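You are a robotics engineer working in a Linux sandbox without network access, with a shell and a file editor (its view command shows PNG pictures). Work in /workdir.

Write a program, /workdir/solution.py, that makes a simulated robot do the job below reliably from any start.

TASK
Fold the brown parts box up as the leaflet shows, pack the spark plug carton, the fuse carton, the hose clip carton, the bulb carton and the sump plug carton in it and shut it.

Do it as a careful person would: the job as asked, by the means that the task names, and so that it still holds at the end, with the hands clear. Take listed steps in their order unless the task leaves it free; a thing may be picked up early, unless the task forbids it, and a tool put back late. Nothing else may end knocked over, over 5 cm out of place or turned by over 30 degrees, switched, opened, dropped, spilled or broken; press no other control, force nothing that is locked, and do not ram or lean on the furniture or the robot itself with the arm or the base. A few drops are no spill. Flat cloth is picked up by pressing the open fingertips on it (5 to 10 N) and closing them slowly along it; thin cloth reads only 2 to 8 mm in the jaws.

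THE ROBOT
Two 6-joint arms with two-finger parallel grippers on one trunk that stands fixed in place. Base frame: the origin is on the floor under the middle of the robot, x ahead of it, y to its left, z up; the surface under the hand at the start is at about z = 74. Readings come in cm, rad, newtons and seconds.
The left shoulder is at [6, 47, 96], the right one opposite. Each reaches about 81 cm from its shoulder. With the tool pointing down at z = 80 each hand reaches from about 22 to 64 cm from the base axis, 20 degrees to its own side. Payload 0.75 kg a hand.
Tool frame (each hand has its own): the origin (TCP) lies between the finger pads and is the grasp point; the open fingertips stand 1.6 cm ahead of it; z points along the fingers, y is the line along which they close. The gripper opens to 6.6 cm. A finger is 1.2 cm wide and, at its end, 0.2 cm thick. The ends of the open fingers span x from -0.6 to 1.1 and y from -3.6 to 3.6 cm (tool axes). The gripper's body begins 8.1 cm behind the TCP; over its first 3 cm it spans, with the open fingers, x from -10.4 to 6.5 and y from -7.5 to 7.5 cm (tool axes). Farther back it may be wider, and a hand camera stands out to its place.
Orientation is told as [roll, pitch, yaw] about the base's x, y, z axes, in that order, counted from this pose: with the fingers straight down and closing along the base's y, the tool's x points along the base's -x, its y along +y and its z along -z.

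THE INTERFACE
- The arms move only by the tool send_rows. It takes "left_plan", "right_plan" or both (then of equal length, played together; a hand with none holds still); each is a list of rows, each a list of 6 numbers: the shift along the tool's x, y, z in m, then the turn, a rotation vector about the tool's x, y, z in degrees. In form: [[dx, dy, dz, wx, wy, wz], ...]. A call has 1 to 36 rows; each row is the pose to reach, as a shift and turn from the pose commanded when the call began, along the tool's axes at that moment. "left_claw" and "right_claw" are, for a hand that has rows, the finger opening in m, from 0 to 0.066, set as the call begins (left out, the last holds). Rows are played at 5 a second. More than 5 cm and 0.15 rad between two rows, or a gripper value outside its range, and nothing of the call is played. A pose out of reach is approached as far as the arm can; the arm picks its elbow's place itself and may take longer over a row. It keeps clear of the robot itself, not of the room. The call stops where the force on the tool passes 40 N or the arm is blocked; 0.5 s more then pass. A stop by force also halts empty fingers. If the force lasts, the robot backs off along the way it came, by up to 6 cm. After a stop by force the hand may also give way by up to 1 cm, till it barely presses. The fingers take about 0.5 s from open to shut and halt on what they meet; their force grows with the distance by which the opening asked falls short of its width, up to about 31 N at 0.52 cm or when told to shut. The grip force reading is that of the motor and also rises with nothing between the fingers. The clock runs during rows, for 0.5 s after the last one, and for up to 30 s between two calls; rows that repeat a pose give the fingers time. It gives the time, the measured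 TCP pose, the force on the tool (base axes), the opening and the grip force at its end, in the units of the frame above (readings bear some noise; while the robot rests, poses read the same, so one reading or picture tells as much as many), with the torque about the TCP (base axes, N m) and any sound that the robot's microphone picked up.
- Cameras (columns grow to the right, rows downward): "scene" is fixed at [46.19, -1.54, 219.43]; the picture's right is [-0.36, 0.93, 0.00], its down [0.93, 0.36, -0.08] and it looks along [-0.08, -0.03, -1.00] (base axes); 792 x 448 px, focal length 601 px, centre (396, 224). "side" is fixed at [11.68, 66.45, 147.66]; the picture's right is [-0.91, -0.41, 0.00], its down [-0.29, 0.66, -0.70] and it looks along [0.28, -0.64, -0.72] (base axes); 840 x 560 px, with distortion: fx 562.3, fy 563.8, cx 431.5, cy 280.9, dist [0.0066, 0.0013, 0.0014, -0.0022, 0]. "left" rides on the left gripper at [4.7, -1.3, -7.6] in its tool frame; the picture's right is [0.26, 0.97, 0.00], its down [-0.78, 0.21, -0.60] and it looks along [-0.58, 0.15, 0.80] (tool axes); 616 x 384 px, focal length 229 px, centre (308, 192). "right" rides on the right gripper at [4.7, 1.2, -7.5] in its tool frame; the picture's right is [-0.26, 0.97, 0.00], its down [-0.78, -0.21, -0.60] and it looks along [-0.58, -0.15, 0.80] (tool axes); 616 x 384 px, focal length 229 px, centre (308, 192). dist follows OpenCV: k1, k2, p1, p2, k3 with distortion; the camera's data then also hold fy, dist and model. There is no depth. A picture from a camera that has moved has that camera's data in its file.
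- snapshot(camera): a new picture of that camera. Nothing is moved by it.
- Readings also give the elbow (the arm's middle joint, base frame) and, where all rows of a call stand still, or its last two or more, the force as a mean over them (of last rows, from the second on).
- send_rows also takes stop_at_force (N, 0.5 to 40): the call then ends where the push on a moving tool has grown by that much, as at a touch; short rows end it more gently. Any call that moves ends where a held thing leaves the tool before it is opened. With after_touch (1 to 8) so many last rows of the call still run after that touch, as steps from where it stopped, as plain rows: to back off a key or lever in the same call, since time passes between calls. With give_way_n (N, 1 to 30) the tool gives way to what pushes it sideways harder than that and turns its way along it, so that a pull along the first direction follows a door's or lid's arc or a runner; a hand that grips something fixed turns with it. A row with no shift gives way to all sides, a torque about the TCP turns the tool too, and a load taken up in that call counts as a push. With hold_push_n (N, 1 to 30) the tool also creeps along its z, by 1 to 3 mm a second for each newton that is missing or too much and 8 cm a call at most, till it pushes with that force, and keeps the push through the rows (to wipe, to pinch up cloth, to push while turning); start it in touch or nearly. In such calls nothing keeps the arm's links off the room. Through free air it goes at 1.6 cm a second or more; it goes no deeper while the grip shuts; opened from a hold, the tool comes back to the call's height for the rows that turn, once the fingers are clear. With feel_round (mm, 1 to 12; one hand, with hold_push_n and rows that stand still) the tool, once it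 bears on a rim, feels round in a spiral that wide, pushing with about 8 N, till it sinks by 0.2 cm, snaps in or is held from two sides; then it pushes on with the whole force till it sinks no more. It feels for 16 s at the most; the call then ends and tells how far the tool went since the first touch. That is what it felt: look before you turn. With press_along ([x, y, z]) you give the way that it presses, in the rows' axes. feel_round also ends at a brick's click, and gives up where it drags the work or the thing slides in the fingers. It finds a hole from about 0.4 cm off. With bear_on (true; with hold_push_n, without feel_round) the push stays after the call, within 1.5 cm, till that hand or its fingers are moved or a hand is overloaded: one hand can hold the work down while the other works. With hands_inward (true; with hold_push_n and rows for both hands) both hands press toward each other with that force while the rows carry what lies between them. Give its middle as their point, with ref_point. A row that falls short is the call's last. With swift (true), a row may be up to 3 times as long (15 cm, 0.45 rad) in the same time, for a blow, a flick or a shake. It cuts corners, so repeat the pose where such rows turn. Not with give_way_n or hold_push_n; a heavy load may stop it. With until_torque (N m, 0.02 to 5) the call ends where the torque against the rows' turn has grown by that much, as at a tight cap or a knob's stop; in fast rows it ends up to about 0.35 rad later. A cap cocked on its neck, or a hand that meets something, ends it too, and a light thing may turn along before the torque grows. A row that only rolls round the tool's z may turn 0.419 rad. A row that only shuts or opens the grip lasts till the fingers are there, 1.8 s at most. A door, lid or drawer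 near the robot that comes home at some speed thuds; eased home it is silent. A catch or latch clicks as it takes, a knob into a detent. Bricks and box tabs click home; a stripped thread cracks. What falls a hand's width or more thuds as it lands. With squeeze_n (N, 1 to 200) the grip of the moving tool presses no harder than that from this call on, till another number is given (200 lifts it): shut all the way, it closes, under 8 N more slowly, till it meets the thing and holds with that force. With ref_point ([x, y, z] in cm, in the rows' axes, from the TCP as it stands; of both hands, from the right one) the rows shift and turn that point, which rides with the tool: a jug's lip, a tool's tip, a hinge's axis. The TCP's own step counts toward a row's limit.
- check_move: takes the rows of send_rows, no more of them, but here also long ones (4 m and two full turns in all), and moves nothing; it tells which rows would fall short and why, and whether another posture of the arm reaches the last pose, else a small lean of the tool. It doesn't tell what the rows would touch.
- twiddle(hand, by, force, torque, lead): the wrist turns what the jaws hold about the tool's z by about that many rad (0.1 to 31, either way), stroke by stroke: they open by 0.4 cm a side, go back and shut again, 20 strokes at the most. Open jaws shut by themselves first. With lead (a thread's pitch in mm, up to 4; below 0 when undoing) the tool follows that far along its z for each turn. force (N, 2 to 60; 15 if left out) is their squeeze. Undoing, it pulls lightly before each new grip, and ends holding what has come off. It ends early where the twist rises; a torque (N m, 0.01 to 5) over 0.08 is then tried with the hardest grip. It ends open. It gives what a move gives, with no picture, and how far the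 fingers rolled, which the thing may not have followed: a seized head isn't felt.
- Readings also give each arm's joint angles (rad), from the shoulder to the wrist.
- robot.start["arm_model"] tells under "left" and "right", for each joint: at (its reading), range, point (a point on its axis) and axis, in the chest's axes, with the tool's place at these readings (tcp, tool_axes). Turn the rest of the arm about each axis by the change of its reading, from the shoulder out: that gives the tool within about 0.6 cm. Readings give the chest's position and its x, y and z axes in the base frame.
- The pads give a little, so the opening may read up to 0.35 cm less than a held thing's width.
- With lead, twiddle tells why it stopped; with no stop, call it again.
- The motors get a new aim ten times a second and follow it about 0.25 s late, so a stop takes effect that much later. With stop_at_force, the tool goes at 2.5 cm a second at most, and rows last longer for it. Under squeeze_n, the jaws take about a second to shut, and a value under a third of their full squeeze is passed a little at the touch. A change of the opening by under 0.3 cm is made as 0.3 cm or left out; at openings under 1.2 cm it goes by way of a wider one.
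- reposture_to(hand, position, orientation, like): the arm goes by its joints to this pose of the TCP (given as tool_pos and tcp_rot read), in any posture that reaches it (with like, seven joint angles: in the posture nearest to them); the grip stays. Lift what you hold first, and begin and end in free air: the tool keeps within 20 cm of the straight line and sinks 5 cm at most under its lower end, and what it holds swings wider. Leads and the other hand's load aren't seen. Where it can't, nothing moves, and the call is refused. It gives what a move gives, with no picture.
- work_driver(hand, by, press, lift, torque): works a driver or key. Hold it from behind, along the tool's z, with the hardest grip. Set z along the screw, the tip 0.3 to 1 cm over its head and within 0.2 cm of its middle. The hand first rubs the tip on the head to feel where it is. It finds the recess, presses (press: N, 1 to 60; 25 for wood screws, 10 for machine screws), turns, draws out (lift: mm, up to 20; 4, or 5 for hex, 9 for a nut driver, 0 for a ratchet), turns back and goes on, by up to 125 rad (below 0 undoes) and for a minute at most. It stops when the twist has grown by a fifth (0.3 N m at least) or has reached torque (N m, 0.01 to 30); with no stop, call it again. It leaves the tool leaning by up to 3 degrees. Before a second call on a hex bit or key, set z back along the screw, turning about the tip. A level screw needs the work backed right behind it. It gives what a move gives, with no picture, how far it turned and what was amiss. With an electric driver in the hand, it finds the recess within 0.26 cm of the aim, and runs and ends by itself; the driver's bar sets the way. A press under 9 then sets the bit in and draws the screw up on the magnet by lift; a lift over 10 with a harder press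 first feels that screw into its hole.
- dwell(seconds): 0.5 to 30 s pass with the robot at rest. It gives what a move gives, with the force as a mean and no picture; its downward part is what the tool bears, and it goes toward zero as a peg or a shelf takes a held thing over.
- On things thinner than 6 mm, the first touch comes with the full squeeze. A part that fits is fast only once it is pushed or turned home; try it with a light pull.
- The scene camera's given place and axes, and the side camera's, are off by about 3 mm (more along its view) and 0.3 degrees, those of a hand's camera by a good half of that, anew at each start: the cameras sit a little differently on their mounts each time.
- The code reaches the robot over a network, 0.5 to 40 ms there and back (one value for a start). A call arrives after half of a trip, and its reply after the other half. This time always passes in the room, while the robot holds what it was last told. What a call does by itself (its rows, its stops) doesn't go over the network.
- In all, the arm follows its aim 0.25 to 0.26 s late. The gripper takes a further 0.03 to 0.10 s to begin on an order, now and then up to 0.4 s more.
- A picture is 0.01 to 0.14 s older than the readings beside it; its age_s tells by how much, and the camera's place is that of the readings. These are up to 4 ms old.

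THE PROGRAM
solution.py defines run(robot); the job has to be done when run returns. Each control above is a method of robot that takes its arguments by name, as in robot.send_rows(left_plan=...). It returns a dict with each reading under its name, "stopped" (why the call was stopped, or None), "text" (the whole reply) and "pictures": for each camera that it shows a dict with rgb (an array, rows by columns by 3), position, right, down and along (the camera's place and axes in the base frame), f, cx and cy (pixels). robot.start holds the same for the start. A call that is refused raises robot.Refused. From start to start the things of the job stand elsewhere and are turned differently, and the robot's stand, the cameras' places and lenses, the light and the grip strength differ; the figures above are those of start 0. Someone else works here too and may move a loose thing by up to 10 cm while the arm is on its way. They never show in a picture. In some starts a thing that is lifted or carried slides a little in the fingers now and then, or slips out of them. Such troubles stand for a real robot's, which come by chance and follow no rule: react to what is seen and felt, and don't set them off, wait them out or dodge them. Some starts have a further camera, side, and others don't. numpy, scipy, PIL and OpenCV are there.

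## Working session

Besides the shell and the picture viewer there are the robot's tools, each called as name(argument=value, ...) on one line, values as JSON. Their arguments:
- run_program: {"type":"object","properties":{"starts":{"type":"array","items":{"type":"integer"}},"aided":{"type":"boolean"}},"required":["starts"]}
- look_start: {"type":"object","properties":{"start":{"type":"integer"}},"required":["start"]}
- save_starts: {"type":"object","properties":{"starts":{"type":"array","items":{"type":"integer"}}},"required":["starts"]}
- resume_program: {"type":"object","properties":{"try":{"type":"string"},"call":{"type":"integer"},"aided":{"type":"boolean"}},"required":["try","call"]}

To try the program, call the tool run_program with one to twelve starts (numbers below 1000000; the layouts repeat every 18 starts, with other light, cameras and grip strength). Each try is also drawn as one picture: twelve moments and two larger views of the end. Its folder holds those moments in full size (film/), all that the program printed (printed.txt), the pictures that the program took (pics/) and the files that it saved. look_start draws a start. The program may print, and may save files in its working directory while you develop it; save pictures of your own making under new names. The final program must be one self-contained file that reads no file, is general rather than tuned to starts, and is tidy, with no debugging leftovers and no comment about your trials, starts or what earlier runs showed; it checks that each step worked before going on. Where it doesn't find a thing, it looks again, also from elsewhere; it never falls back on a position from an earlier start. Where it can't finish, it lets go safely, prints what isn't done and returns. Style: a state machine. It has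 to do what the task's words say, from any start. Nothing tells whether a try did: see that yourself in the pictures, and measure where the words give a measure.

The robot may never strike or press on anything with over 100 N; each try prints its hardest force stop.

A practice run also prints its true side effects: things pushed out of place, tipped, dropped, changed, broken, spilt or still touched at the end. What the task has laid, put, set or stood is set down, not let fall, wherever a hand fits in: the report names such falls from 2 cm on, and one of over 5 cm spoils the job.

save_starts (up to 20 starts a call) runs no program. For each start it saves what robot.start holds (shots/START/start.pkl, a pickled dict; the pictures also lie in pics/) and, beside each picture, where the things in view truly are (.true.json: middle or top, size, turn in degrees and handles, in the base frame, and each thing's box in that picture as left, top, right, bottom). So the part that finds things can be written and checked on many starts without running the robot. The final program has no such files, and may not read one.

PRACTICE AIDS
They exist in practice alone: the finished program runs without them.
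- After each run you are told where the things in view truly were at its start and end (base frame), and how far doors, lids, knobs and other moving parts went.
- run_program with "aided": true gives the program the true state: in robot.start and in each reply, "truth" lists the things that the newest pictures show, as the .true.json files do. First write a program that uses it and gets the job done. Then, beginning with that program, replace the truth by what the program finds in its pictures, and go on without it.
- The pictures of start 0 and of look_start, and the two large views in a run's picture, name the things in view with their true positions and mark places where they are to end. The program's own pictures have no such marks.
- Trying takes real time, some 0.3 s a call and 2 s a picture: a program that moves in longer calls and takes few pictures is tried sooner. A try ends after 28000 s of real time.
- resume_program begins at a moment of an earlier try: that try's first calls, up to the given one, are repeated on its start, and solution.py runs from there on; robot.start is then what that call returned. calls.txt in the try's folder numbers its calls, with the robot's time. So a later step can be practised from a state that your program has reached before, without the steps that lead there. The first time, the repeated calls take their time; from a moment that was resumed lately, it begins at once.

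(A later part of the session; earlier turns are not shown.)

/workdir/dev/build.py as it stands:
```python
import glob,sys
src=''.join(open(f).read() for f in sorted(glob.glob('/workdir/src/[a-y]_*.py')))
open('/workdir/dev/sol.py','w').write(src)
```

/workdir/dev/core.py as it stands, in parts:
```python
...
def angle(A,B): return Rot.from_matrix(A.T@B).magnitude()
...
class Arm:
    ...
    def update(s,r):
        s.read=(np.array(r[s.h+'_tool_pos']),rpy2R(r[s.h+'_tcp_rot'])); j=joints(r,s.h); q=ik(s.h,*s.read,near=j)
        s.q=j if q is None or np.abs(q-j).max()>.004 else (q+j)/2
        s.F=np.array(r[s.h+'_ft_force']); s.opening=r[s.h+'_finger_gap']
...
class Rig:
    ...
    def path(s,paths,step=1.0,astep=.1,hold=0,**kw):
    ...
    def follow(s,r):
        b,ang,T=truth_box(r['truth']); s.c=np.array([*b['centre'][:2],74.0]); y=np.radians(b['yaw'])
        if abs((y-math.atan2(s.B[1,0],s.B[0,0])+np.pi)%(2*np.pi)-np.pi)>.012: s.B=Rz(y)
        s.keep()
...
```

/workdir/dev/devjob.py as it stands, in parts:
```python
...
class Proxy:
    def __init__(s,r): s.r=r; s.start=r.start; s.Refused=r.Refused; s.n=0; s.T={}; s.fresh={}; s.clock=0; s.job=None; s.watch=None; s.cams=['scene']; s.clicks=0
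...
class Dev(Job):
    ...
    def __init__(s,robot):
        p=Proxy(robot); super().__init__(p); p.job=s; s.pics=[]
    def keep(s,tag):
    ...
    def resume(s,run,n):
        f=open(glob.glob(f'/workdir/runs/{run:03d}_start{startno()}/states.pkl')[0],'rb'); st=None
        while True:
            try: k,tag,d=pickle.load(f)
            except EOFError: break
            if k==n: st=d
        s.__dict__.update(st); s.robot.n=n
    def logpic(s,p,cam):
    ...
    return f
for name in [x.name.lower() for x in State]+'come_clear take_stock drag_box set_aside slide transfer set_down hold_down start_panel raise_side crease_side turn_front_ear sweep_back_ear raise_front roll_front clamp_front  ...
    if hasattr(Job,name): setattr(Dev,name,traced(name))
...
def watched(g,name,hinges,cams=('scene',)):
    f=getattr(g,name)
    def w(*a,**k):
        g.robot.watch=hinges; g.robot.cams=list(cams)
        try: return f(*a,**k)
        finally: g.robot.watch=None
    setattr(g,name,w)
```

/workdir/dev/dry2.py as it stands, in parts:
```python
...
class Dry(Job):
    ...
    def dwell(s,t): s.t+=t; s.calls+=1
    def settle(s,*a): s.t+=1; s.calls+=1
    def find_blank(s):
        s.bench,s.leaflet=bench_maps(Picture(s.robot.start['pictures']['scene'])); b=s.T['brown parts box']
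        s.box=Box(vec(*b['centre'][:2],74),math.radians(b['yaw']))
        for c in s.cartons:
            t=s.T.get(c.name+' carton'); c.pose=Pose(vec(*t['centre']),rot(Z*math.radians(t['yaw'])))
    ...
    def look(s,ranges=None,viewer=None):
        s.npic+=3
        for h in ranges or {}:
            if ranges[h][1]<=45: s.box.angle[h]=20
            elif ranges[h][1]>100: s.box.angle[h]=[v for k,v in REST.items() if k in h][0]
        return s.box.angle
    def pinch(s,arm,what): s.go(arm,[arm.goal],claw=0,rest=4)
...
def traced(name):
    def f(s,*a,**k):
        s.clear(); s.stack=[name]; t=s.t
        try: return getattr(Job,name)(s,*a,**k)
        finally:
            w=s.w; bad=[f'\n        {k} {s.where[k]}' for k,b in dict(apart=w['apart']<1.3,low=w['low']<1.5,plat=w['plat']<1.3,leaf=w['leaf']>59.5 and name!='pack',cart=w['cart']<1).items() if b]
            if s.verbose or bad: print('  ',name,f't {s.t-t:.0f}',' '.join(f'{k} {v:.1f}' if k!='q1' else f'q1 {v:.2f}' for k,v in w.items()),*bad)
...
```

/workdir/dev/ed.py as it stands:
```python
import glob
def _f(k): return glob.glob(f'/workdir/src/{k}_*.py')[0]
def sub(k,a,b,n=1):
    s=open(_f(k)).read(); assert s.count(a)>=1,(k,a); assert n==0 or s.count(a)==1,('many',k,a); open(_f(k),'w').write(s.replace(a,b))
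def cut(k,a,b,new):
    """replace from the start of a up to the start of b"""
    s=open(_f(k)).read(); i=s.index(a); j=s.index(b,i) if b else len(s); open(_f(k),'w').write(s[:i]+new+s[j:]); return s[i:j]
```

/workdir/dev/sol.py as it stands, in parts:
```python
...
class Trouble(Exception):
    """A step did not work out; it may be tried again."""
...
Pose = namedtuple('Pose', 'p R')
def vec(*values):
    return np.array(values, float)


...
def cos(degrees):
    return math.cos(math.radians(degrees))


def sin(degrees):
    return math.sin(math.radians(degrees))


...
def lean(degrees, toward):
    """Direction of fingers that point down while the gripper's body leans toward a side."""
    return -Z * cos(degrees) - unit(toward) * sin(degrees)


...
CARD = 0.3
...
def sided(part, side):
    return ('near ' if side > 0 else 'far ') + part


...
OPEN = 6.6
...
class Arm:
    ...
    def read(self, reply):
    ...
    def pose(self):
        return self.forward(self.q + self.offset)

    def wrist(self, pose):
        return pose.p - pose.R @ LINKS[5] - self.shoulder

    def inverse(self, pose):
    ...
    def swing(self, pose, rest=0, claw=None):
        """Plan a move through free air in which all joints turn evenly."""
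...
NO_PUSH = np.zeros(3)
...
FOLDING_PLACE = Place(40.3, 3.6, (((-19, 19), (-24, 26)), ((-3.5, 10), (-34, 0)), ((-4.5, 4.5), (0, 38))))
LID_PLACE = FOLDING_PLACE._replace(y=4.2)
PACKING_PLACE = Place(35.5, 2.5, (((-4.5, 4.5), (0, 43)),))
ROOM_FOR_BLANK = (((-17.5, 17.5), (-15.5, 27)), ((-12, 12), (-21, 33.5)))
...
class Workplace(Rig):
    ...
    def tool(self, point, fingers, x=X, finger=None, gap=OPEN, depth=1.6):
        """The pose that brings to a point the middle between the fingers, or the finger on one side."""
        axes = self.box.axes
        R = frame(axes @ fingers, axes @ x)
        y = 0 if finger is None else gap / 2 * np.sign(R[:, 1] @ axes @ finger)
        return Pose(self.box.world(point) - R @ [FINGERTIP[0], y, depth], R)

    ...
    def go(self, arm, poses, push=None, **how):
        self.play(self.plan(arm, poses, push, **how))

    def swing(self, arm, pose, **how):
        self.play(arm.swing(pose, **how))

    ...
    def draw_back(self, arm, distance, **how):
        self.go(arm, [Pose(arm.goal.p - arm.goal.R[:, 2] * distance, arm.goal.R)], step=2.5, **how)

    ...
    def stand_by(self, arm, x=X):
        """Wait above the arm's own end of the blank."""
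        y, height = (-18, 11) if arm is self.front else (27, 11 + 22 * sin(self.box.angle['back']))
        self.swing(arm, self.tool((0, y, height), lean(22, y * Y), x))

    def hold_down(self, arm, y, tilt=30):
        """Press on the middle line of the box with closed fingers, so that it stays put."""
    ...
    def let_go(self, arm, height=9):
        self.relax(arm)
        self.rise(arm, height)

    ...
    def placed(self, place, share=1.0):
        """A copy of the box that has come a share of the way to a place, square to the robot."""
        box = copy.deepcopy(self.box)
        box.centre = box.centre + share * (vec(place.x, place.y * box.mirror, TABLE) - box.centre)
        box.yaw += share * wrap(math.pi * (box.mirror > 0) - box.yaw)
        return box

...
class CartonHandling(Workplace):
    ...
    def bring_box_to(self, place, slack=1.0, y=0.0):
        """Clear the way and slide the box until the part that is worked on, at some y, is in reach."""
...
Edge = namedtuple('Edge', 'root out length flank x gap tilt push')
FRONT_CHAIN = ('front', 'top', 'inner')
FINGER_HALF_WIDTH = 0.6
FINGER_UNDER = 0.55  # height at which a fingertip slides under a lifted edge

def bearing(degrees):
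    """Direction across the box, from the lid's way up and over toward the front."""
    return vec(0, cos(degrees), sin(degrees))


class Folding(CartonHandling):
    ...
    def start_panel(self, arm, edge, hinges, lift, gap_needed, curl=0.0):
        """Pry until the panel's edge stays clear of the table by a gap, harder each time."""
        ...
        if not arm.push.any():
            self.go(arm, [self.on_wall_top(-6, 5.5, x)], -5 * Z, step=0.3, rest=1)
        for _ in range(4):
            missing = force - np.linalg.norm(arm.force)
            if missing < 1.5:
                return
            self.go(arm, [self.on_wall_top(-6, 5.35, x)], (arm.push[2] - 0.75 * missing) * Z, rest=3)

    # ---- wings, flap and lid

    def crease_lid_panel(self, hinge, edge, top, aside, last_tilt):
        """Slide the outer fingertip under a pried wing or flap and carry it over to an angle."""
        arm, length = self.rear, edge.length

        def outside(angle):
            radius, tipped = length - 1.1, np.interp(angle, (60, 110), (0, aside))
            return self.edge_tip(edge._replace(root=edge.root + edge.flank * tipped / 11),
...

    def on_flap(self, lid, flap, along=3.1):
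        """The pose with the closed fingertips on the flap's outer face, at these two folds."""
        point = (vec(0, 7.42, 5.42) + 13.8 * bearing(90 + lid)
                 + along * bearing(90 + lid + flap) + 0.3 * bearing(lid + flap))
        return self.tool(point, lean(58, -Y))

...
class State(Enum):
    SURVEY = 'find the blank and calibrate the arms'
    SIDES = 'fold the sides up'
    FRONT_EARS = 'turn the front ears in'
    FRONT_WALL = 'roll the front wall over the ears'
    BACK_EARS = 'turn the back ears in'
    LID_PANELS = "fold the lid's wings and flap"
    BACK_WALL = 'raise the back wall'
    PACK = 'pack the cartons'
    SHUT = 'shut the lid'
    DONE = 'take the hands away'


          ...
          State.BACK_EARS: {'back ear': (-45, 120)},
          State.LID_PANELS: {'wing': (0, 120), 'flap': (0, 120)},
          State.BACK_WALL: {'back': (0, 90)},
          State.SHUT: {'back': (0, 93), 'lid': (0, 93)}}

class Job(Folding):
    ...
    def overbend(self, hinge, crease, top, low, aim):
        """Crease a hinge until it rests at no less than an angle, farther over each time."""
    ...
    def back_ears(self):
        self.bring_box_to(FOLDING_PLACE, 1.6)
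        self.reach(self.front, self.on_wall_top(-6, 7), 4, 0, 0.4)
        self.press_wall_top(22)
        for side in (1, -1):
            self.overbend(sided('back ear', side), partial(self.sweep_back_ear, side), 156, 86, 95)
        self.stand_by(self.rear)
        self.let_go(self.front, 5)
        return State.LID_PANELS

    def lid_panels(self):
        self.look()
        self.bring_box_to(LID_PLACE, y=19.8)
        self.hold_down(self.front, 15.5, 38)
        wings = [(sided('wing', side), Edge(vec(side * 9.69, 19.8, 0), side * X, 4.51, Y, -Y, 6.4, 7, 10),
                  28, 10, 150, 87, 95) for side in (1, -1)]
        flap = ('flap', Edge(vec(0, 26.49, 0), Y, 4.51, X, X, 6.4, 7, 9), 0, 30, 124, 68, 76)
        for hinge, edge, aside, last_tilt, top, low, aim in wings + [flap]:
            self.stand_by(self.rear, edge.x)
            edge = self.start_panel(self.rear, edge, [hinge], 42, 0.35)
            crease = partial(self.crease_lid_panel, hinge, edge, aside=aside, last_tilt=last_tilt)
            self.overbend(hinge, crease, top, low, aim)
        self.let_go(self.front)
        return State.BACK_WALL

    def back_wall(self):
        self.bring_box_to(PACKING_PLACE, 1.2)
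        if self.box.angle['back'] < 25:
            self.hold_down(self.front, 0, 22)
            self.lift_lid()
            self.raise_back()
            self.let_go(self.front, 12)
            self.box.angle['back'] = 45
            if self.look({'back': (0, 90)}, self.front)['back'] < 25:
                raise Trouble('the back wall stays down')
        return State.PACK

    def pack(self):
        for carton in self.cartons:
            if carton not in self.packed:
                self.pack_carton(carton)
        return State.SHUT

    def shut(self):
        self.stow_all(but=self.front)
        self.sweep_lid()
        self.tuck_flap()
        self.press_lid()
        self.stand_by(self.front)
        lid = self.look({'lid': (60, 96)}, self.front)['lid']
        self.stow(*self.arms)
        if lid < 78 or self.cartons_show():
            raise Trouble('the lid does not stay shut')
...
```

```bash
cd /workdir/dev; python - <<'E'
from ed import *
cut('f','    # ---- wings, flap and lid','    def on_flap(self, lid, flap','''    # ---- back wall, wings and flap

    @staticmethod
    def on_lid(back, lid, along=13.8):
        """A point on the lid's middle line, given the angles of back wall and lid."""
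        return vec(0, 7.42, CARD / 2) + 5.27 * bearing(back) + along * bearing(back + lid)

    def flap_grip(self, folds, back=0.0, slant=0):
        """The grip on the flap, given the angles of back wall, lid and flap; it may slant toward the robot."""
        out = bearing(sum(folds))
        fingers = -out * cos(slant) - X * sin(slant)
        return self.tool(self.on_lid(*folds[:2]) + 2.6 * out - back * fingers, fingers, depth=1.2)

    def flap_grips(self, start, end, slant=0):
        return [self.flap_grip(folds, slant=slant) for folds in np.linspace(start, end, 11)[1:]]

    def raise_back(self, ground):
        """Get a finger under the pried flap, take hold of it and carry the back wall up by it."""
        arm = self.rear

        def under(point):
            return self.tool(point, lean(45, Y), X, Y, 4.6)

        self.swing(arm, under((0, 33, 4)), claw=4.6)
        self.go(arm, [under((0, 31.9, ground + FINGER_UNDER))], rest=1, learn=True)
        self.go(arm, [under((0, 29.7, ground + FINGER_UNDER - 0.1)), under((0, 29, 2)), under((0, 28.6, 4))],
                -1.5 * Y, step=0.5)
        taken, upright, rest = (24, 3, 18), (90, 10, -22), (45, 8, 8)
        self.go(arm, [self.flap_grip(taken, 1)], claw=1.6, step=0.7, rest=1)
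        self.go(arm, [self.flap_grip(taken)], NO_PUSH, step=0.4, rest=1)
        self.pinch(arm, 'flap')
        self.go(arm, self.flap_grips(taken, upright), Z, step=1.5, rest=1)
        self.dwell(self.SET_TIME)
        self.go(arm, self.flap_grips(upright, rest), NO_PUSH, step=2)
        self.go(arm, [self.flap_grip(rest, 0.5), self.flap_grip(rest, 7)], claw=OPEN, step=1.5, rest=1)
        self.box.angle.update(zip(BACK_CHAIN, rest))

    def at_wing(self, side, angle, radius=3.1, off=0.0, back=0.0):
        """The pose with the fingers coming down along a wing's hinge, in the wing's plane at an angle.

        Their tips lie at a distance from the hinge, and off the lid toward its inner side.
        """
        folds = self.box.angle['back'], self.box.angle['lid']
        inside = bearing(sum(folds) + 90)
        out = side * X * cos(angle) + inside * sin(angle)
        fingers = -bearing(sum(folds)) * cos(20) - out * sin(20)
        point = self.on_lid(*folds, 9.8) + side * 9.69 * X + radius * out + off * inside
        return self.tool(point - back * fingers, fingers, out)

    def come_in(self, arm, pose, claw):
        """Come to a pose along the fingers, and settle just before it."""
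        self.swing(arm, Pose(pose.p - 8 * pose.R[:, 2], pose.R), claw=claw)
        self.go(arm, [Pose(pose.p - 3.5 * pose.R[:, 2], pose.R)], step=2, rest=1, learn=True)
        self.settle(arm, 0.25)
        self.go(arm, [pose], rest=1)

    def turn_wing(self, side, top):
        """Grip a wing and swing it in about its hinge."""
        arm, wing = self.rear, sided('wing', side)
        first = self.box.angle[wing]
        self.come_in(arm, self.at_wing(side, first), 5.5)
        self.pinch(arm, wing)
        self.go(arm, [self.at_wing(side, angle) for angle in np.linspace(first, top, 12)[1:]], turn=0.11, rest=1)
        self.dwell(4)
        self.go(arm, [self.at_wing(side, angle) for angle in np.linspace(top, 0.6 * top, 6)[1:]], turn=0.11)
        self.go(arm, [arm.goal], claw=4, rest=1)
        self.draw_back(arm, 8, rest=1)
        self.look({wing: (0, 120)}, arm)

    def iron_wing(self, side, top):
        """Slide the fingers in over a turned wing, one of them behind the lid, and so bend it over to an angle."""
        arm, narrow = self.rear, 4.5 * sin(top) + CARD

        def astride(radius, gap, clear):
            return self.at_wing(side, 0, radius, gap / 2 - CARD / 2 - clear)

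        self.come_in(arm, astride(4.5, 4.2, 1.1), 4.2)
        self.go(arm, [astride(-0.4, 4.2, 1.1)], -side * X, step=0.7, rest=1)
        self.go(arm, [astride(-0.9, narrow, 0.2), astride(-3.8, narrow, 0)], -3 * side * X, claw=narrow,
                step=0.4, rest=1)
        self.dwell(self.SET_TIME)
        self.go(arm, [astride(3, 4.2, 0.8)], NO_PUSH, claw=4.2)
        self.draw_back(arm, 8, rest=1)
        self.look({sided('wing', side): (0, 125)}, arm)

    def crease_flap(self, top):
        """Grip the flap and bend it over to an angle; the lid is let down a little, so that the hand can follow."""
        arm, first = self.rear, [self.box.angle[hinge] for hinge in BACK_CHAIN]
        over, rest = (34, 2, top), (*first[:2], 0.6 * top)
        self.come_in(arm, self.flap_grip(first, slant=25), 5.5)
        self.pinch(arm, 'flap')
        self.go(arm, self.flap_grips(first, over, 25), bearing(40), turn=0.11, rest=1)
        self.dwell(self.SET_TIME)
        self.go(arm, self.flap_grips(over, rest, 25), NO_PUSH, turn=0.11)
        self.go(arm, [arm.goal], claw=4, rest=1)
        self.draw_back(arm, 6)
        self.stand_by(arm)
        self.look({'flap': (0, 125), 'back': (15, 75)}, arm)

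    # ---- the lid

    def behind_lid(self, back, lid=0.0, along=10.5, off=0.0):
        """The pose with the closed fingertips on the lid's outer face, at these two folds."""
        point = self.on_lid(back, lid, along) + (0.15 + off) * bearing(back + lid - 90)
        return self.tool(point, lean(np.interp(back + lid, (10, 40, 120, 180), (35, 45, 45, 25)), Y))

''')
sub('f',"FRONT_CHAIN = ('front', 'top', 'inner')\n","FRONT_CHAIN, BACK_CHAIN = ('front', 'top', 'inner'), ('back', 'lid', 'flap')\n")
cut('g','    def lid_panels(self):','    def pack(self):','''    def back_wall(self):
        self.look()
        self.bring_box_to(PACKING_PLACE)
        if self.box.angle['back'] < 25:
            self.hold_down(self.front, 15.5, 38)
            edge = self.start_panel(self.rear, Edge(vec(0, 26.49, 0), Y, 4.51, X, X, 6.4, 7, 9), ['flap'], 48, 0.8)
            self.let_go(self.front)
            self.hold_down(self.front, 0, 22)
            self.raise_back(edge.root[2])
            self.let_go(self.front)
        if self.look({'back': (0, 75), 'lid': (-15, 30)}, self.rear)['back'] < 25:
            raise Trouble('the back wall stays down')
        return State.WINGS

    def wings(self):
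        self.bring_box_to(PACKING_PLACE, 1.6)
        self.hold_down(self.front, 2.5, 22)
        for side in (-1, 1):
            wing = sided('wing', side)
            self.overbend(wing, partial(self.turn_wing, side), 112, 52, 62)
            self.overbend(wing, partial(self.iron_wing, side), 152, 87, 95)
            self.stand_by(self.rear)
        self.overbend('flap', self.crease_flap, 122, 64, 72)
        self.let_go(self.front, 12)
        return State.PACK

''')
sub('g','''    LID_PANELS = "fold the lid's wings and flap"
    BACK_WALL = 'raise the back wall'
''','''    BACK_WALL = 'raise the back wall'
    WINGS = "fold the lid's wings in and crease its flap"
''')
sub('g','''          State.LID_PANELS: {'wing': (0, 120), 'flap': (0, 120)},
          State.BACK_WALL: {'back': (0, 90)},
''','''          State.BACK_WALL: {'back': (0, 75), 'flap': (0, 60)},
          State.WINGS: {'back': (15, 75), 'wing': (0, 120), 'flap': (0, 120)},
''')
sub('g','return State.LID_PANELS','return State.BACK_WALL')
sub('d',"LID_PLACE = FOLDING_PLACE._replace(y=4.2)\n","")
E
python build.py
sed -i 's/crease_lid_panel lift_lid raise_back/turn_wing iron_wing crease_flap raise_back/' devjob.py
python - <<'E'
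s=open('/workdir/dev/dry2.py').read()
s=s.replace("            if ranges[h][1]<=45: s.box.angle[h]=20\n","            if h in('back','lid'): s.box.angle[h]={'back':43,'lid':12}[h] if s.stack!=['shut'] else 90\n            elif 'wing' in h and ranges[h][1]==120: s.box.angle[h]=62\n            elif ranges[h][1]<=45: s.box.angle[h]=20\n")
open('/workdir/dev/dry2.py','w').write(s)
E
python dry2.py 1 0 9 2>&1 | tail -40
```

```text
start 0
   survey t 62 apart 99.0 low 9.1 plat 6.2 leaf 35.0 q1 0.86 cart 99.0
   sides t 264 apart 3.6 low 3.4 plat 1.9 leaf 59.1 q1 0.96 cart 3.9
   front_ears t 68 apart 5.5 low 4.3 plat 6.8 leaf 49.5 q1 1.06 cart 99.0
   front_wall t 115 apart 2.2 low 1.5 plat 6.0 leaf 48.7 q1 1.09 cart 3.9
   back_ears t 62 apart 9.0 low 4.9 plat 2.7 leaf 55.0 q1 0.98 cart 8.9
   back_wall t 84 apart 4.1 low 2.7 plat 6.8 leaf 45.2 q1 1.05 cart 3.9
   wings t 18 apart 13.6 low 5.7 plat 10.9 leaf 45.3 q1 0.79 cart 99.0
Could not fold the lid's wings in and crease its flap: the right arm cannot reach [49.0, -15.0, 87.0]
Not done: fold the lid's wings in and crease its flap; pack the cartons; shut the lid
  t 693 calls 365 pics 77 cpu 16 ['spark plug:l:0.0', 'fuse:l:0.2', 'hose clip:l:0.1', 'bulb:r:0.4']
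start 9
   survey t 63 apart 99.0 low 9.1 plat 13.3 leaf 42.0 q1 0.85 cart 99.0
   sides t 220 apart 3.6 low 3.4 plat 1.9 leaf 59.1 q1 0.96 cart 5.1
   front_ears t 68 apart 5.5 low 4.3 plat 6.8 leaf 49.5 q1 1.06 cart 99.0
   front_wall t 115 apart 2.2 low 1.5 plat 6.0 leaf 48.7 q1 1.09 cart 4.8
   back_ears t 62 apart 9.0 low 4.9 plat 2.7 leaf 55.0 q1 0.98 cart 99.0
   back_wall t 84 apart 4.1 low 2.7 plat 6.8 leaf 45.2 q1 1.05 cart 5.6
   wings t 18 apart 13.6 low 5.7 plat 10.9 leaf 45.3 q1 0.79 cart 99.0
Could not fold the lid's wings in and crease its flap: the right arm cannot reach [49.0, -15.0, 87.0]
Not done: fold the lid's wings in and crease its flap; pack the cartons; shut the lid
  t 650 calls 327 pics 73 cpu 15 ['hose clip:l:0.1', 'bulb:r:0.3']
```

```bash
cd /workdir/dev; cat > t_wing.py <<'E'
from dry2 import *
np.set_printoptions(precision=2,suppress=True,linewidth=200)
for n in (0,1):
    g=Dry(n); g.find_blank(); g.box=g.placed(PACKING_PLACE); g.box.angle.update(back=43,lid=12)
    A=g.rear; print('mirror',g.box.mirror,A.name)
    for side in (1,-1):
        for ang in (0,30,60,90,112):
            P=g.at_wing(side,ang); q=A.inverse(P); print(side,ang,q,round(np.linalg.norm(A.wrist(P)),1), round(np.linalg.norm(A.wrist(g.at_wing(side,ang,back=8))),1))
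    for sl in (0,25,35):
        for f in ((43,12,12),(40,8,60),(34,2,122),(34,2,137)):
            P=g.flap_grip(f,slant=sl); print('flap',sl,f,A.inverse(P),round(np.linalg.norm(A.wrist(P)),1))
E
python t_wing.py
```

```text
mirror 1 right
1 0 [ 1.14 -0.04  2.53 -1.92  0.09 -3.14] 23.9 21.9
1 30 [ 1.16 -0.01  2.34 -0.36  0.32  2.09] 29.0 28.7
1 60 [ 1.09  0.06  2.15 -0.03  0.58  2.21] 33.8 34.7
1 90 [0.98 0.15 2.   0.21 0.78 2.42] 37.5 39.2
1 112 [0.88 0.21 1.94 0.36 0.89 2.58] 39.0 41.1
-1 0 [ 0.4   0.79  1.13  0.69  1.4  -3.04] 54.1 56.2
-1 30 [0.48 0.78 1.06 0.52 1.42 2.9 ] 55.0 57.4
-1 60 [0.57 0.68 1.15 0.36 1.3  2.51] 53.8 55.8
-1 90 [0.64 0.55 1.37 0.24 1.08 2.12] 50.5 51.8
-1 112 [0.68 0.45 1.56 0.18 0.86 1.81] 47.1 47.5
flap 0 (43, 12, 12) [0.62 0.13 1.92 0.42 0.89 0.38] 39.4
flap 0 (40, 8, 60) [ 0.88  0.45  1.45 -0.2   1.48  0.92] 49.0
flap 0 (34, 2, 122) [ 1.02  1.07  0.89 -0.65  2.21  0.92] 57.0
flap 0 (34, 2, 137) [ 1.04  1.27  0.68 -0.87  2.42  0.77] 58.8
flap 25 (43, 12, 12) [ 0.81 -0.02  2.19 -0.16  0.39  1.03] 32.9
flap 25 (40, 8, 60) [ 1.04  0.31  1.76 -0.58  1.18  1.23] 43.1
flap 25 (34, 2, 122) [ 1.15  0.87  1.32 -0.86  1.87  1.02] 51.3
flap 25 (34, 2, 137) [ 1.16  1.03  1.2  -0.99  2.04  0.9 ] 53.2
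flap 35 (43, 12, 12) [ 0.91 -0.03  2.27 -0.87  0.34  1.79] 30.8
flap 35 (40, 8, 60) [ 1.11  0.28  1.87 -0.78  1.1   1.41] 40.7
flap 35 (34, 2, 122) [ 1.2   0.81  1.48 -0.97  1.75  1.09] 48.6
flap 35 (34, 2, 137) [ 1.21  0.96  1.37 -1.06  1.91  0.95] 50.4
mirror 1 right
1 0 [ 1.14 -0.04  2.53 -1.92  0.09 -3.14] 23.9 21.9
1 30 [ 1.16 -0.01  2.34 -0.36  0.32  2.09] 29.0 28.7
1 60 [ 1.09  0.06  2.15 -0.03  0.58  2.21] 33.8 34.7
1 90 [0.98 0.15 2.   0.21 0.78 2.42] 37.5 39.2
1 112 [0.88 0.21 1.94 0.36 0.89 2.58] 39.0 41.1
-1 0 [ 0.4   0.79  1.13  0.69  1.4  -3.04] 54.1 56.2
-1 30 [0.48 0.78 1.06 0.52 1.42 2.9 ] 55.0 57.4
-1 60 [0.57 0.68 1.15 0.36 1.3  2.51] 53.8 55.8
-1 90 [0.64 0.55 1.37 0.24 1.08 2.12] 50.5 51.8
-1 112 [0.68 0.45 1.56 0.18 0.86 1.81] 47.1 47.5
flap 0 (43, 12, 12) [0.62 0.13 1.92 0.42 0.89 0.38] 39.4
flap 0 (40, 8, 60) [ 0.88  0.45  1.45 -0.2   1.48  0.92] 49.0
flap 0 (34, 2, 122) [ 1.02  1.07  0.89 -0.65  2.21  0.92] 57.0
flap 0 (34, 2, 137) [ 1.04  1.27  0.68 -0.87  2.42  0.77] 58.8
flap 25 (43, 12, 12) [ 0.81 -0.02  2.19 -0.16  0.39  1.03] 32.9
flap 25 (40, 8, 60) [ 1.04  0.31  1.76 -0.58  1.18  1.23] 43.1
flap 25 (34, 2, 122) [ 1.15  0.87  1.32 -0.86  1.87  1.02] 51.3
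flap 25 (34, 2, 137) [ 1.16  1.03  1.2  -0.99  2.04  0.9 ] 53.2
flap 35 (43, 12, 12) [ 0.91 -0.03  2.27 -0.87  0.34  1.79] 30.8
flap 35 (40, 8, 60) [ 1.11  0.28  1.87 -0.78  1.1   1.41] 40.7
flap 35 (34, 2, 122) [ 1.2   0.81  1.48 -0.97  1.75  1.09] 48.6
flap 35 (34, 2, 137) [ 1.21  0.96  1.37 -1.06  1.91  0.95] 50.4
```

```bash
cd /workdir/dev; python - <<'E'
from ed import *
cut('f','    def at_wing(self','    def come_in(self','''    def at_wing(self, side, angle, outward, inward, slant):
        """The pose with the fingers coming down along a wing's hinge, in the wing's plane at an angle.

        Their tips lie so far outward of the hinge, and so far off the lid toward its inner side.
        """
        folds = self.box.angle['back'], self.box.angle['lid']
        inside = bearing(sum(folds) + 90)
        out = side * X * cos(angle) + inside * sin(angle)
        return self.tool(self.on_lid(*folds, 10) + side * (9.69 + outward) * X + inward * inside,
                         -bearing(sum(folds)) * cos(slant) - out * sin(slant), side * out)

''')
cut('f','    def turn_wing(self','    def iron_wing(self','''    def turn_wing(self, side, top):
        """Grip a wing and swing it in about its hinge."""
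        arm, wing = self.rear, sided('wing', side)
        first = self.box.angle[wing]

        def grip(angle):  # a flat wing is taken askew, which keeps the wrist bent
            return self.at_wing(side, max(angle, 36), 3 * cos(angle), 3 * sin(angle), 20)

        self.come_in(arm, grip(first), OPEN)
        self.pinch(arm, wing)
        self.go(arm, [grip(angle) for angle in np.linspace(first, top, 12)[1:]], turn=0.11, rest=1)
        self.dwell(4)
        self.go(arm, [grip(angle) for angle in np.linspace(top, 0.6 * top, 6)[1:]], turn=0.11)
        self.go(arm, [arm.goal], claw=4, rest=1)
        self.draw_back(arm, 8, rest=1)
        self.look({wing: (0, 120)}, arm)

''')
sub('f','''        def astride(radius, gap, clear):
            return self.at_wing(side, 0, radius, gap / 2 - CARD / 2 - clear)

        self.come_in(arm, astride(4.5, 4.2, 1.1), 4.2)
        self.go(arm, [astride(-0.4, 4.2, 1.1)], -side * X, step=0.7, rest=1)
        self.go(arm, [astride(-0.9, narrow, 0.2), astride(-3.8, narrow, 0)], -3 * side * X, claw=narrow,
''','''        def astride(outward, gap, clear):
            return self.at_wing(side, 0, outward, gap / 2 - CARD / 2 - clear, 0)

        self.come_in(arm, astride(5.2, 4.2, 1.1), 4.2)
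        self.go(arm, [astride(0.4, 4.2, 1.1)], -side * X, step=0.7, rest=1)
        self.go(arm, [astride(-0.1, narrow, 0.2), astride(-3.4, narrow, 0)], -3 * side * X, claw=narrow,
''')
sub('f',"astride(3, 4.2, 0.8)","astride(3.5, 4.2, 0.8)")
E
python build.py; cat > t_wing.py <<'E'
from dry2 import *
np.set_printoptions(precision=2,suppress=True,linewidth=200)
g=Dry(0); g.find_blank(); g.box=g.placed(PACKING_PLACE)
A=g.rear
for fold in ((43,12),(43,0),(48,18)):
  g.box.angle.update(back=fold[0],lid=fold[1]); print(fold)
  for side in (1,-1):
    for a in (0,36,70,112):
        P=g.at_wing(side,max(a,36),3*cos(a),3*sin(a),20); B=Pose(P.p-8*P.R[:,2],P.R); print(side,a,A.inverse(P),A.inverse(B),round(np.linalg.norm(A.wrist(B)),1))
    for u in (5.2,-3.4):
        P=g.at_wing(side,0,u,1,0); B=Pose(P.p-8*P.R[:,2],P.R); print(side,'iron',u,A.inverse(P),A.inverse(B),round(np.linalg.norm(A.wrist(B)),1))
E
python t_wing.py;  python dry2.py 1 0 7 2>&1 | tail -40
```

```text
(43, 12)
1 0 [ 1.14 -0.02  2.37 -0.3   0.33  2.12] [ 1.18 -0.31  2.37 -0.2   0.61  2.03] 28.1
1 36 [ 1.15 -0.    2.3  -0.27  0.38  2.09] [ 1.18 -0.27  2.3  -0.19  0.64  2.02] 29.9
1 70 [1.05 0.08 2.1  0.06 0.65 2.27] [ 1.04 -0.11  2.05  0.05  0.9   2.28] 36.4
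1 112 [0.88 0.2  1.94 0.36 0.89 2.58] [0.82 0.06 1.85 0.32 1.13 2.61] 41.0
1 iron 5.2 [ 0.95 -0.02  2.42  0.99  0.41  0.09] [ 0.83 -0.31  2.43  0.68  0.66  0.36] 26.6
1 iron -3.4 [ 0.73  0.13  2.21  0.92  0.57 -0.01] [ 0.61 -0.1   2.22  0.73  0.78  0.14] 32.2
-1 0 [ 0.47  0.78  1.06  0.48  1.41 -0.35] [ 0.4   0.76  0.86  0.47  1.63 -0.31] 57.3
-1 36 [ 0.5   0.78  1.04  0.49  1.42 -0.31] [ 0.43  0.76  0.82  0.47  1.65 -0.27] 57.6
-1 70 [ 0.6   0.65  1.2   0.31  1.25 -0.75] [ 0.55  0.58  1.06  0.3   1.46 -0.73] 55.0
-1 112 [ 0.69  0.44  1.55  0.18  0.87 -1.32] [ 0.66  0.29  1.53  0.16  1.05 -1.31] 47.7
-1 iron 5.2 [0.44 0.62 1.4  0.68 0.96 0.08] [0.35 0.47 1.41 0.64 1.12 0.1 ] 49.8
-1 iron -3.4 [0.53 0.4  1.78 0.78 0.79 0.01] [0.43 0.23 1.8  0.69 0.96 0.06] 42.2
(43, 0)
1 0 [ 1.04 -0.04  2.57  2.56  0.07 -0.75] [ 1.02 -0.43  2.64  0.19  0.27  1.61] 20.7
1 36 [ 1.05 -0.05  2.52  1.27  0.04  0.53] [ 1.03 -0.41  2.58  0.14  0.32  1.66] 22.5
1 70 [0.94 0.   2.33 0.5  0.39 1.79] [ 0.88 -0.27  2.33  0.35  0.65  1.92] 29.3
1 112 [0.76 0.13 2.15 0.7  0.73 2.16] [ 0.65 -0.05  2.11  0.58  0.97  2.24] 34.9
1 iron 5.2 [ 0.82  0.02  2.59  1.8   0.54 -0.83] [ 0.59 -0.31  2.66  1.25  0.7  -0.38] 20.2
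1 iron -3.4 [ 0.59  0.17  2.36  1.47  0.66 -0.67] [ 0.4  -0.07  2.41  1.16  0.82 -0.45] 27.2
-1 0 [ 0.38  0.74  1.25  0.69  1.29 -0.62] [ 0.28  0.69  1.14  0.65  1.48 -0.58] 54.0
-1 36 [ 0.4   0.72  1.25  0.69  1.3  -0.58] [ 0.31  0.67  1.13  0.66  1.49 -0.54] 54.1
-1 70 [ 0.49  0.57  1.42  0.56  1.08 -1.03] [ 0.41  0.46  1.36  0.52  1.27 -1.  ] 50.6
-1 112 [ 0.58  0.38  1.76  0.54  0.68 -1.7 ] [ 0.51  0.19  1.78  0.48  0.85 -1.65] 42.5
-1 iron 5.2 [ 0.34  0.63  1.53  1.01  0.95 -0.27] [ 0.22  0.49  1.58  0.94  1.09 -0.25] 46.7
-1 iron -3.4 [ 0.41  0.43  1.91  1.17  0.82 -0.44] [ 0.27  0.26  1.96  1.03  0.97 -0.36] 38.6
(48, 18)
1 0 [ 1.22  0.07  2.15 -0.32  0.66  2.13] [ 1.27 -0.13  2.09 -0.26  0.91  2.09] 35.3
1 36 [ 1.22  0.1   2.07 -0.3   0.7   2.11] [ 1.27 -0.08  2.02 -0.26  0.94  2.08] 37.2
1 70 [ 1.13  0.21  1.86 -0.08  0.94  2.42] [ 1.15  0.09  1.75 -0.08  1.18  2.42] 43.3
1 112 [0.97 0.32 1.7  0.18 1.12 2.83] [0.94 0.23 1.55 0.16 1.36 2.84] 47.2
1 iron 5.2 [1.06 0.03 2.2  0.38 0.57 0.78] [ 1.   -0.19  2.17  0.3   0.82  0.84] 33.4
1 iron -3.4 [0.85 0.17 2.01 0.44 0.68 0.54] [ 0.78 -0.02  1.98  0.37  0.91  0.59] 38.0
-1 0 [ 0.56  0.9   0.76  0.32  1.62 -0.13] None 61.2
-1 36 [ 0.59  0.92  0.69  0.33  1.65 -0.09] None 61.7
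-1 70 [ 0.69  0.8   0.87  0.14  1.51 -0.57] [ 0.67  0.85  0.5   0.15  1.82 -0.54] 59.9
-1 112 [ 0.79  0.56  1.29 -0.03  1.13 -1.13] [ 0.79  0.46  1.2  -0.03  1.33 -1.13] 53.2
-1 iron 5.2 [0.54 0.67 1.19 0.4  1.09 0.38] [0.48 0.55 1.16 0.39 1.26 0.4 ] 53.7
-1 iron -3.4 [0.64 0.43 1.6  0.43 0.9  0.4 ] [0.58 0.29 1.57 0.4  1.08 0.42] 46.8
start 0
   survey t 62 apart 99.0 low 9.1 plat 6.2 leaf 35.0 q1 0.86 cart 99.0
   sides t 264 apart 3.6 low 3.4 plat 1.9 leaf 59.1 q1 0.96 cart 3.9
   front_ears t 68 apart 5.5 low 4.3 plat 6.8 leaf 49.5 q1 1.06 cart 99.0
   front_wall t 115 apart 2.2 low 1.5 plat 6.0 leaf 48.7 q1 1.09 cart 3.9
   back_ears t 62 apart 9.0 low 4.9 plat 2.7 leaf 55.0 q1 0.98 cart 8.9
   back_wall t 84 apart 4.1 low 2.7 plat 6.8 leaf 45.2 q1 1.05 cart 3.9
   wings t 129 apart 1.6 low 5.7 plat 2.3 leaf 46.0 q1 0.87 cart 99.0
   pack t 152 apart 21.3 low 9.2 plat 5.0 leaf 58.6 q1 1.08 cart 6.9
   shut t 77 apart 2.9 low 4.9 plat 10.0 leaf 38.8 q1 0.81 cart 99.0
The box is folded, packed and shut.
  t 1013 calls 537 pics 120 cpu 23 ['spark plug:l:0.0', 'fuse:l:0.2', 'hose clip:l:0.1', 'bulb:r:0.4', 'spark plug:l:1.4', 'fuse:l:2.1', 'hose clip:l:0.2', 'bulb:r:2.0', 'sump plug:r:1.4']
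start 7
   survey t 63 apart 99.0 low 9.1 plat 13.8 leaf 43.2 q1 0.97 cart 99.0
   sides t 240 apart 3.6 low 3.4 plat 1.7 leaf 59.1 q1 0.96 cart 6.8
   front_ears t 68 apart 5.5 low 4.3 plat 6.8 leaf 49.5 q1 1.06 cart 99.0
   front_wall t 115 apart 2.2 low 1.5 plat 6.0 leaf 48.7 q1 1.09 cart 5.3
   back_ears t 62 apart 9.0 low 4.9 plat 2.7 leaf 55.0 q1 0.98 cart 8.7
   back_wall t 86 apart 4.1 low 2.7 plat 6.8 leaf 41.0 q1 1.05 cart 3.5
   wings t 129 apart 1.6 low 5.7 plat 2.3 leaf 46.0 q1 0.87 cart 99.0
   pack t 159 apart 18.0 low 5.2 plat 2.5 leaf 61.3 q1 1.08 cart 99.0
   shut t 68 apart 2.9 low 4.9 plat 10.4 leaf 38.8 q1 0.81 cart 99.0
The box is folded, packed and shut.
  t 990 calls 518 pics 118 cpu 22 ['fuse:l:0.4', 'bulb:r:0.1', 'sump plug:r:0.2', 'spark plug:l:4.7', 'fuse:l:2.7', 'hose clip:l:0.5', 'bulb:r:1.9', 'sump plug:r:1.4']
```

```bash
cd /workdir/dev; python - <<'E'
from ed import *
sub('f','''        folds = self.box.angle['back'], self.box.angle['lid']
        inside = bearing(sum(folds) + 90)
        out = side * X * cos(angle) + inside * sin(angle)
        return self.tool(self.on_lid(*folds, 10) + side * (9.69 + outward) * X + inward * inside,
                         -bearing(sum(folds)) * cos(slant) - out * sin(slant), side * out)
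''','''        up, inside = bearing(LID_SLOPE), bearing(LID_SLOPE + 90)
        out = side * X * cos(angle) + inside * sin(angle)
        root = self.on_lid(self.box.angle['back'], self.box.angle['lid'], 10) + side * 9.69 * X
        return self.tool(root + side * outward * X + inward * inside, -up * cos(slant) - out * sin(slant), side * out)
''')
sub('f','FINGER_HALF_WIDTH = 0.6\n','LID_SLOPE = 57  # about where the lid rests once the back wall has been raised\nFINGER_HALF_WIDTH = 0.6\n')
E
python build.py; sed -i "s/apart=w\['apart'\]<1.3/apart=w['apart']<2/; s/plat=w\['plat'\]<1.3/plat=w['plat']<2.4/" dry2.py; python dry2.py 0 0 | tail; sed -i "s/apart=w\['apart'\]<2/apart=w['apart']<1.3/; s/plat=w\['plat'\]<2.4/plat=w['plat']<1.3/" dry2.py; grep -n "" sol.py | sed -n '/def crease_flap/,+14p'; grep -H "^lid_panels" ../runs/077_*/out.txt
```

```text
start 0
   sides t 264 apart 3.6 low 3.4 plat 1.9 leaf 59.1 q1 0.96 cart 3.9 
        plat sides:1920 raise_side:1477 row 0/4
   wings t 129 apart 1.6 low 5.7 plat 2.3 leaf 45.8 q1 0.87 cart 99.0 
        apart wings:1981 overbend:1900 crease_flap:1755 row 1/10 
        plat wings:1978 overbend:1900 turn_wing:1722 come_in:1712 row 3/5
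The box is folded, packed and shut.
  t 1013 calls 537 pics 120 cpu 23 ['spark plug:l:0.0', 'fuse:l:0.2', 'hose clip:l:0.1', 'bulb:r:0.4', 'spark plug:l:1.4', 'fuse:l:2.1', 'hose clip:l:0.2', 'bulb:r:2.0', 'sump plug:r:1.4']
1747:    def crease_flap(self, top):
1748:        """Grip the flap and bend it over to an angle; the lid is let down a little, so that the hand can follow."""
1749:        arm, first = self.rear, [self.box.angle[hinge] for hinge in BACK_CHAIN]
1750:        over, rest = (34, 2, top), (*first[:2], 0.6 * top)
1751:        self.come_in(arm, self.flap_grip(first, slant=25), 5.5)
1752:        self.pinch(arm, 'flap')
1753:        self.go(arm, self.flap_grips(first, over, 25), bearing(40), turn=0.11, rest=1)
1754:        self.dwell(self.SET_TIME)
1755:        self.go(arm, self.flap_grips(over, rest, 25), NO_PUSH, turn=0.11)
1756:        self.go(arm, [arm.goal], claw=4, rest=1)
1757:        self.draw_back(arm, 6)
1758:        self.stand_by(arm)
1759:        self.look({'flap': (0, 125), 'back': (15, 75)}, arm)
1760:
1761:    # ---- the lid
../runs/077_start37/out.txt:lid_panels @395 t=660
../runs/077_start38/out.txt:lid_panels @287 t=520
../runs/077_start39/out.txt:lid_panels @369 t=624
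../runs/077_start40/out.txt:lid_panels @336 t=585
../runs/077_start41/out.txt:lid_panels @354 t=607
../runs/077_start44/out.txt:lid_panels @322 t=571
../runs/077_start45/out.txt:lid_panels @341 t=593
../runs/077_start46/out.txt:lid_panels @300 t=542
../runs/077_start49/out.txt:lid_panels @340 t=593
../runs/077_start51/out.txt:lid_panels @361 t=630
../runs/077_start53/out.txt:lid_panels @307 t=540
../runs/077_start54/out.txt:lid_panels @387 t=655
```

```bash
cd /workdir/dev; python - <<'E'
from ed import *
sub('g','self.hold_down(self.front, 2.5, 22)','self.hold_down(self.front, 0.5, 28)')
s=open('devjob.py').read()
s=s.replace("        s.__dict__.update(st); s.robot.n=n","        s.gains={c:1.0 for c in ('scene','left','right','side')}; s.__dict__.update(st); s.robot.n=n")
s=s.replace("p=Proxy(robot); super().__init__(p);","p=Proxy(robot); p.start=dict(p.start); p.start.setdefault('pictures',{}); super().__init__(p);")
open('devjob.py','w').write(s)
E
python build.py; cat > stub.py <<'E'
import sys; sys.path.insert(0,'/workdir/dev')
from devjob import *
@practice
def run(g):
    g.resume(77,287)
    for m in ('raise_back','crease_flap'): watched(g,m,['back','lid','flap'],['scene','side'])
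    for m in ('turn_wing','iron_wing'): watched(g,m,['back','lid','flap','near wing','far wing'],['scene','side'])
    g.back_wall(); g.wings()
E
cp stub.py ../solution.py; ls ../runs/077_start38/pics | grep side | head -2
```

```text
000_side.json
000_side.png
```

resume_program(try="077_start38", call=287, aided=true)

```text
start 38: the program ran to its end; ended at 752 s after 244 calls; force stops 0; side effects: kit box is still touched; kit box right dust is still touched; picture: runs/083_start38/film.png
truly, at the start (base frame, cm): brown parts box middle [41.0, 2.0, 74.1], turned 172.0 degrees; spark plug carton middle [27.0, 41.8, 75.1], turned 19.0 degrees; brown parts box inside top [40.9, 1.8, 74.3], turned 172.0 degrees; fuse carton middle [42.8, 44.6, 75.0], turned 35.0 degrees; hose clip carton middle [54.2, 31.7, 75.2], turned 151.0 degrees; bulb carton middle [44.2, -41.0, 75.1], turned -85.0 degrees; sump plug carton middle [33.6, -35.9, 75.1], turned 161.0 degrees; brown parts box back wall middle [39.5, -8.0, 74.1], turned to -0.0 degrees (shut 90.0, open 0.0); brown parts box right back ear middle [26.9, -6.1, 74.1], turned to 0.0 degrees (shut 90.0, open 0.0); brown parts box lid middle [38.2, -17.5, 74.1], turned to -0.0 degrees (shut 90.0, open 0.0); brown parts box right lid wing middle [26.5, -16.1, 74.1], turned to 0.0 degrees (shut 90.0, open 0.0); brown parts box right side middle [28.3, 3.8, 74.1], turned to 0.0 degrees (shut 90.0, open 0.0); brown parts box inner wall middle [43.3, 17.8, 74.1], turned to -0.0 degrees (shut 90.0, open 0.0); brown parts box wall top middle [42.9, 14.9, 74.1], turned to -0.0 degrees (shut 90.0, open 0.0); brown parts box front wall middle [42.4, 11.9, 74.1], turned to -0.0 degrees (shut 90.0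, open 0.0); brown parts box left back ear middle [52.2, -9.8, 74.1], turned to 0.0 degrees (shut 90.0, open 0.0)
truly, at the end (base frame, cm): brown parts box middle [35.4, 0.8, 74.1], turned 166.0 degrees; spark plug carton middle [27.0, 41.8, 75.1], turned 19.0 degrees; brown parts box inside top [35.4, 0.7, 74.3], turned 166.0 degrees; fuse carton middle [42.8, 44.6, 75.0], turned 35.0 degrees; hose clip carton middle [54.2, 31.7, 75.2], turned 151.0 degrees; bulb carton middle [44.2, -41.0, 75.1], turned -85.0 degrees; sump plug carton middle [33.9, -43.8, 75.1], turned -179.0 degrees; brown parts box inner wall middle [37.1, 7.3, 76.8], turned to 87.3 degrees (shut 90.0, open 0.0); brown parts box front wall middle [37.3, 8.0, 76.8], turned to 89.5 degrees (shut 90.0, open 0.0); brown parts box wall top middle [37.2, 7.7, 79.4], turned to 91.9 degrees (shut 90.0, open 0.0); brown parts box left front ear middle [44.2, 5.9, 76.8], turned to 89.6 degrees (shut 90.0, open 0.0); brown parts box left side middle [45.2, -1.7, 76.8], turned to 90.5 degrees (shut 90.0, open 0.0); brown parts box back wall middle [33.1, -8.2, 76.0], turned to 43.1 degrees (shut 90.0, open 0.0); brown parts box right side middle [25.6, 3.4, 76.8], turned to 90.6 degrees (shut 90.0, open 0.0); brown parts box right back ear middle [26.8, -3.8, 76.8], turned to 98.9 degrees (shut 90.0, open 0.0); brown parts box left back ear middle [40.7, -7.7, 76.8], turned to 92.0 degrees (shut 90.0, open 0.0)
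truly, parts that move: brown parts box back wall turns from 90 (shut) to 0 (open) degrees: -0 at the start, -2.4 to 90.5 on the way, 43.1 at the end; brown parts box right back ear turns from 90 (shut) to 0 (open) degrees: 0 at the start, -61.1 to 167.2 on the way, 98.9 at the end; brown parts box lid turns from 90 (shut) to 0 (open) degrees: -0 at the start, -0.1 to 9.1 on the way, 8.6 at the end; brown parts box right lid wing turns from 90 (shut) to 0 (open) degrees: 0 at the start, 0 to 0.5 on the way, 0.5 at the end; brown parts box right side turns from 90 (shut) to 0 (open) degrees: 0 at the start, 0 to 155.6 on the way, 90.6 at the end; brown parts box inner wall turns from 90 (shut) to 0 (open) degrees: -0 at the start, -0.1 to 140.9 on the way, 87.3 at the end; brown parts box wall top turns from 90 (shut) to 0 (open) degrees: -0 at the start, -0.4 to 94.9 on the way, 91.9 at the end; brown parts box front wall turns from 90 (shut) to 0 (open) degrees: -0 at the start, -0 to 90.5 on the way, 89.5 at the end
```

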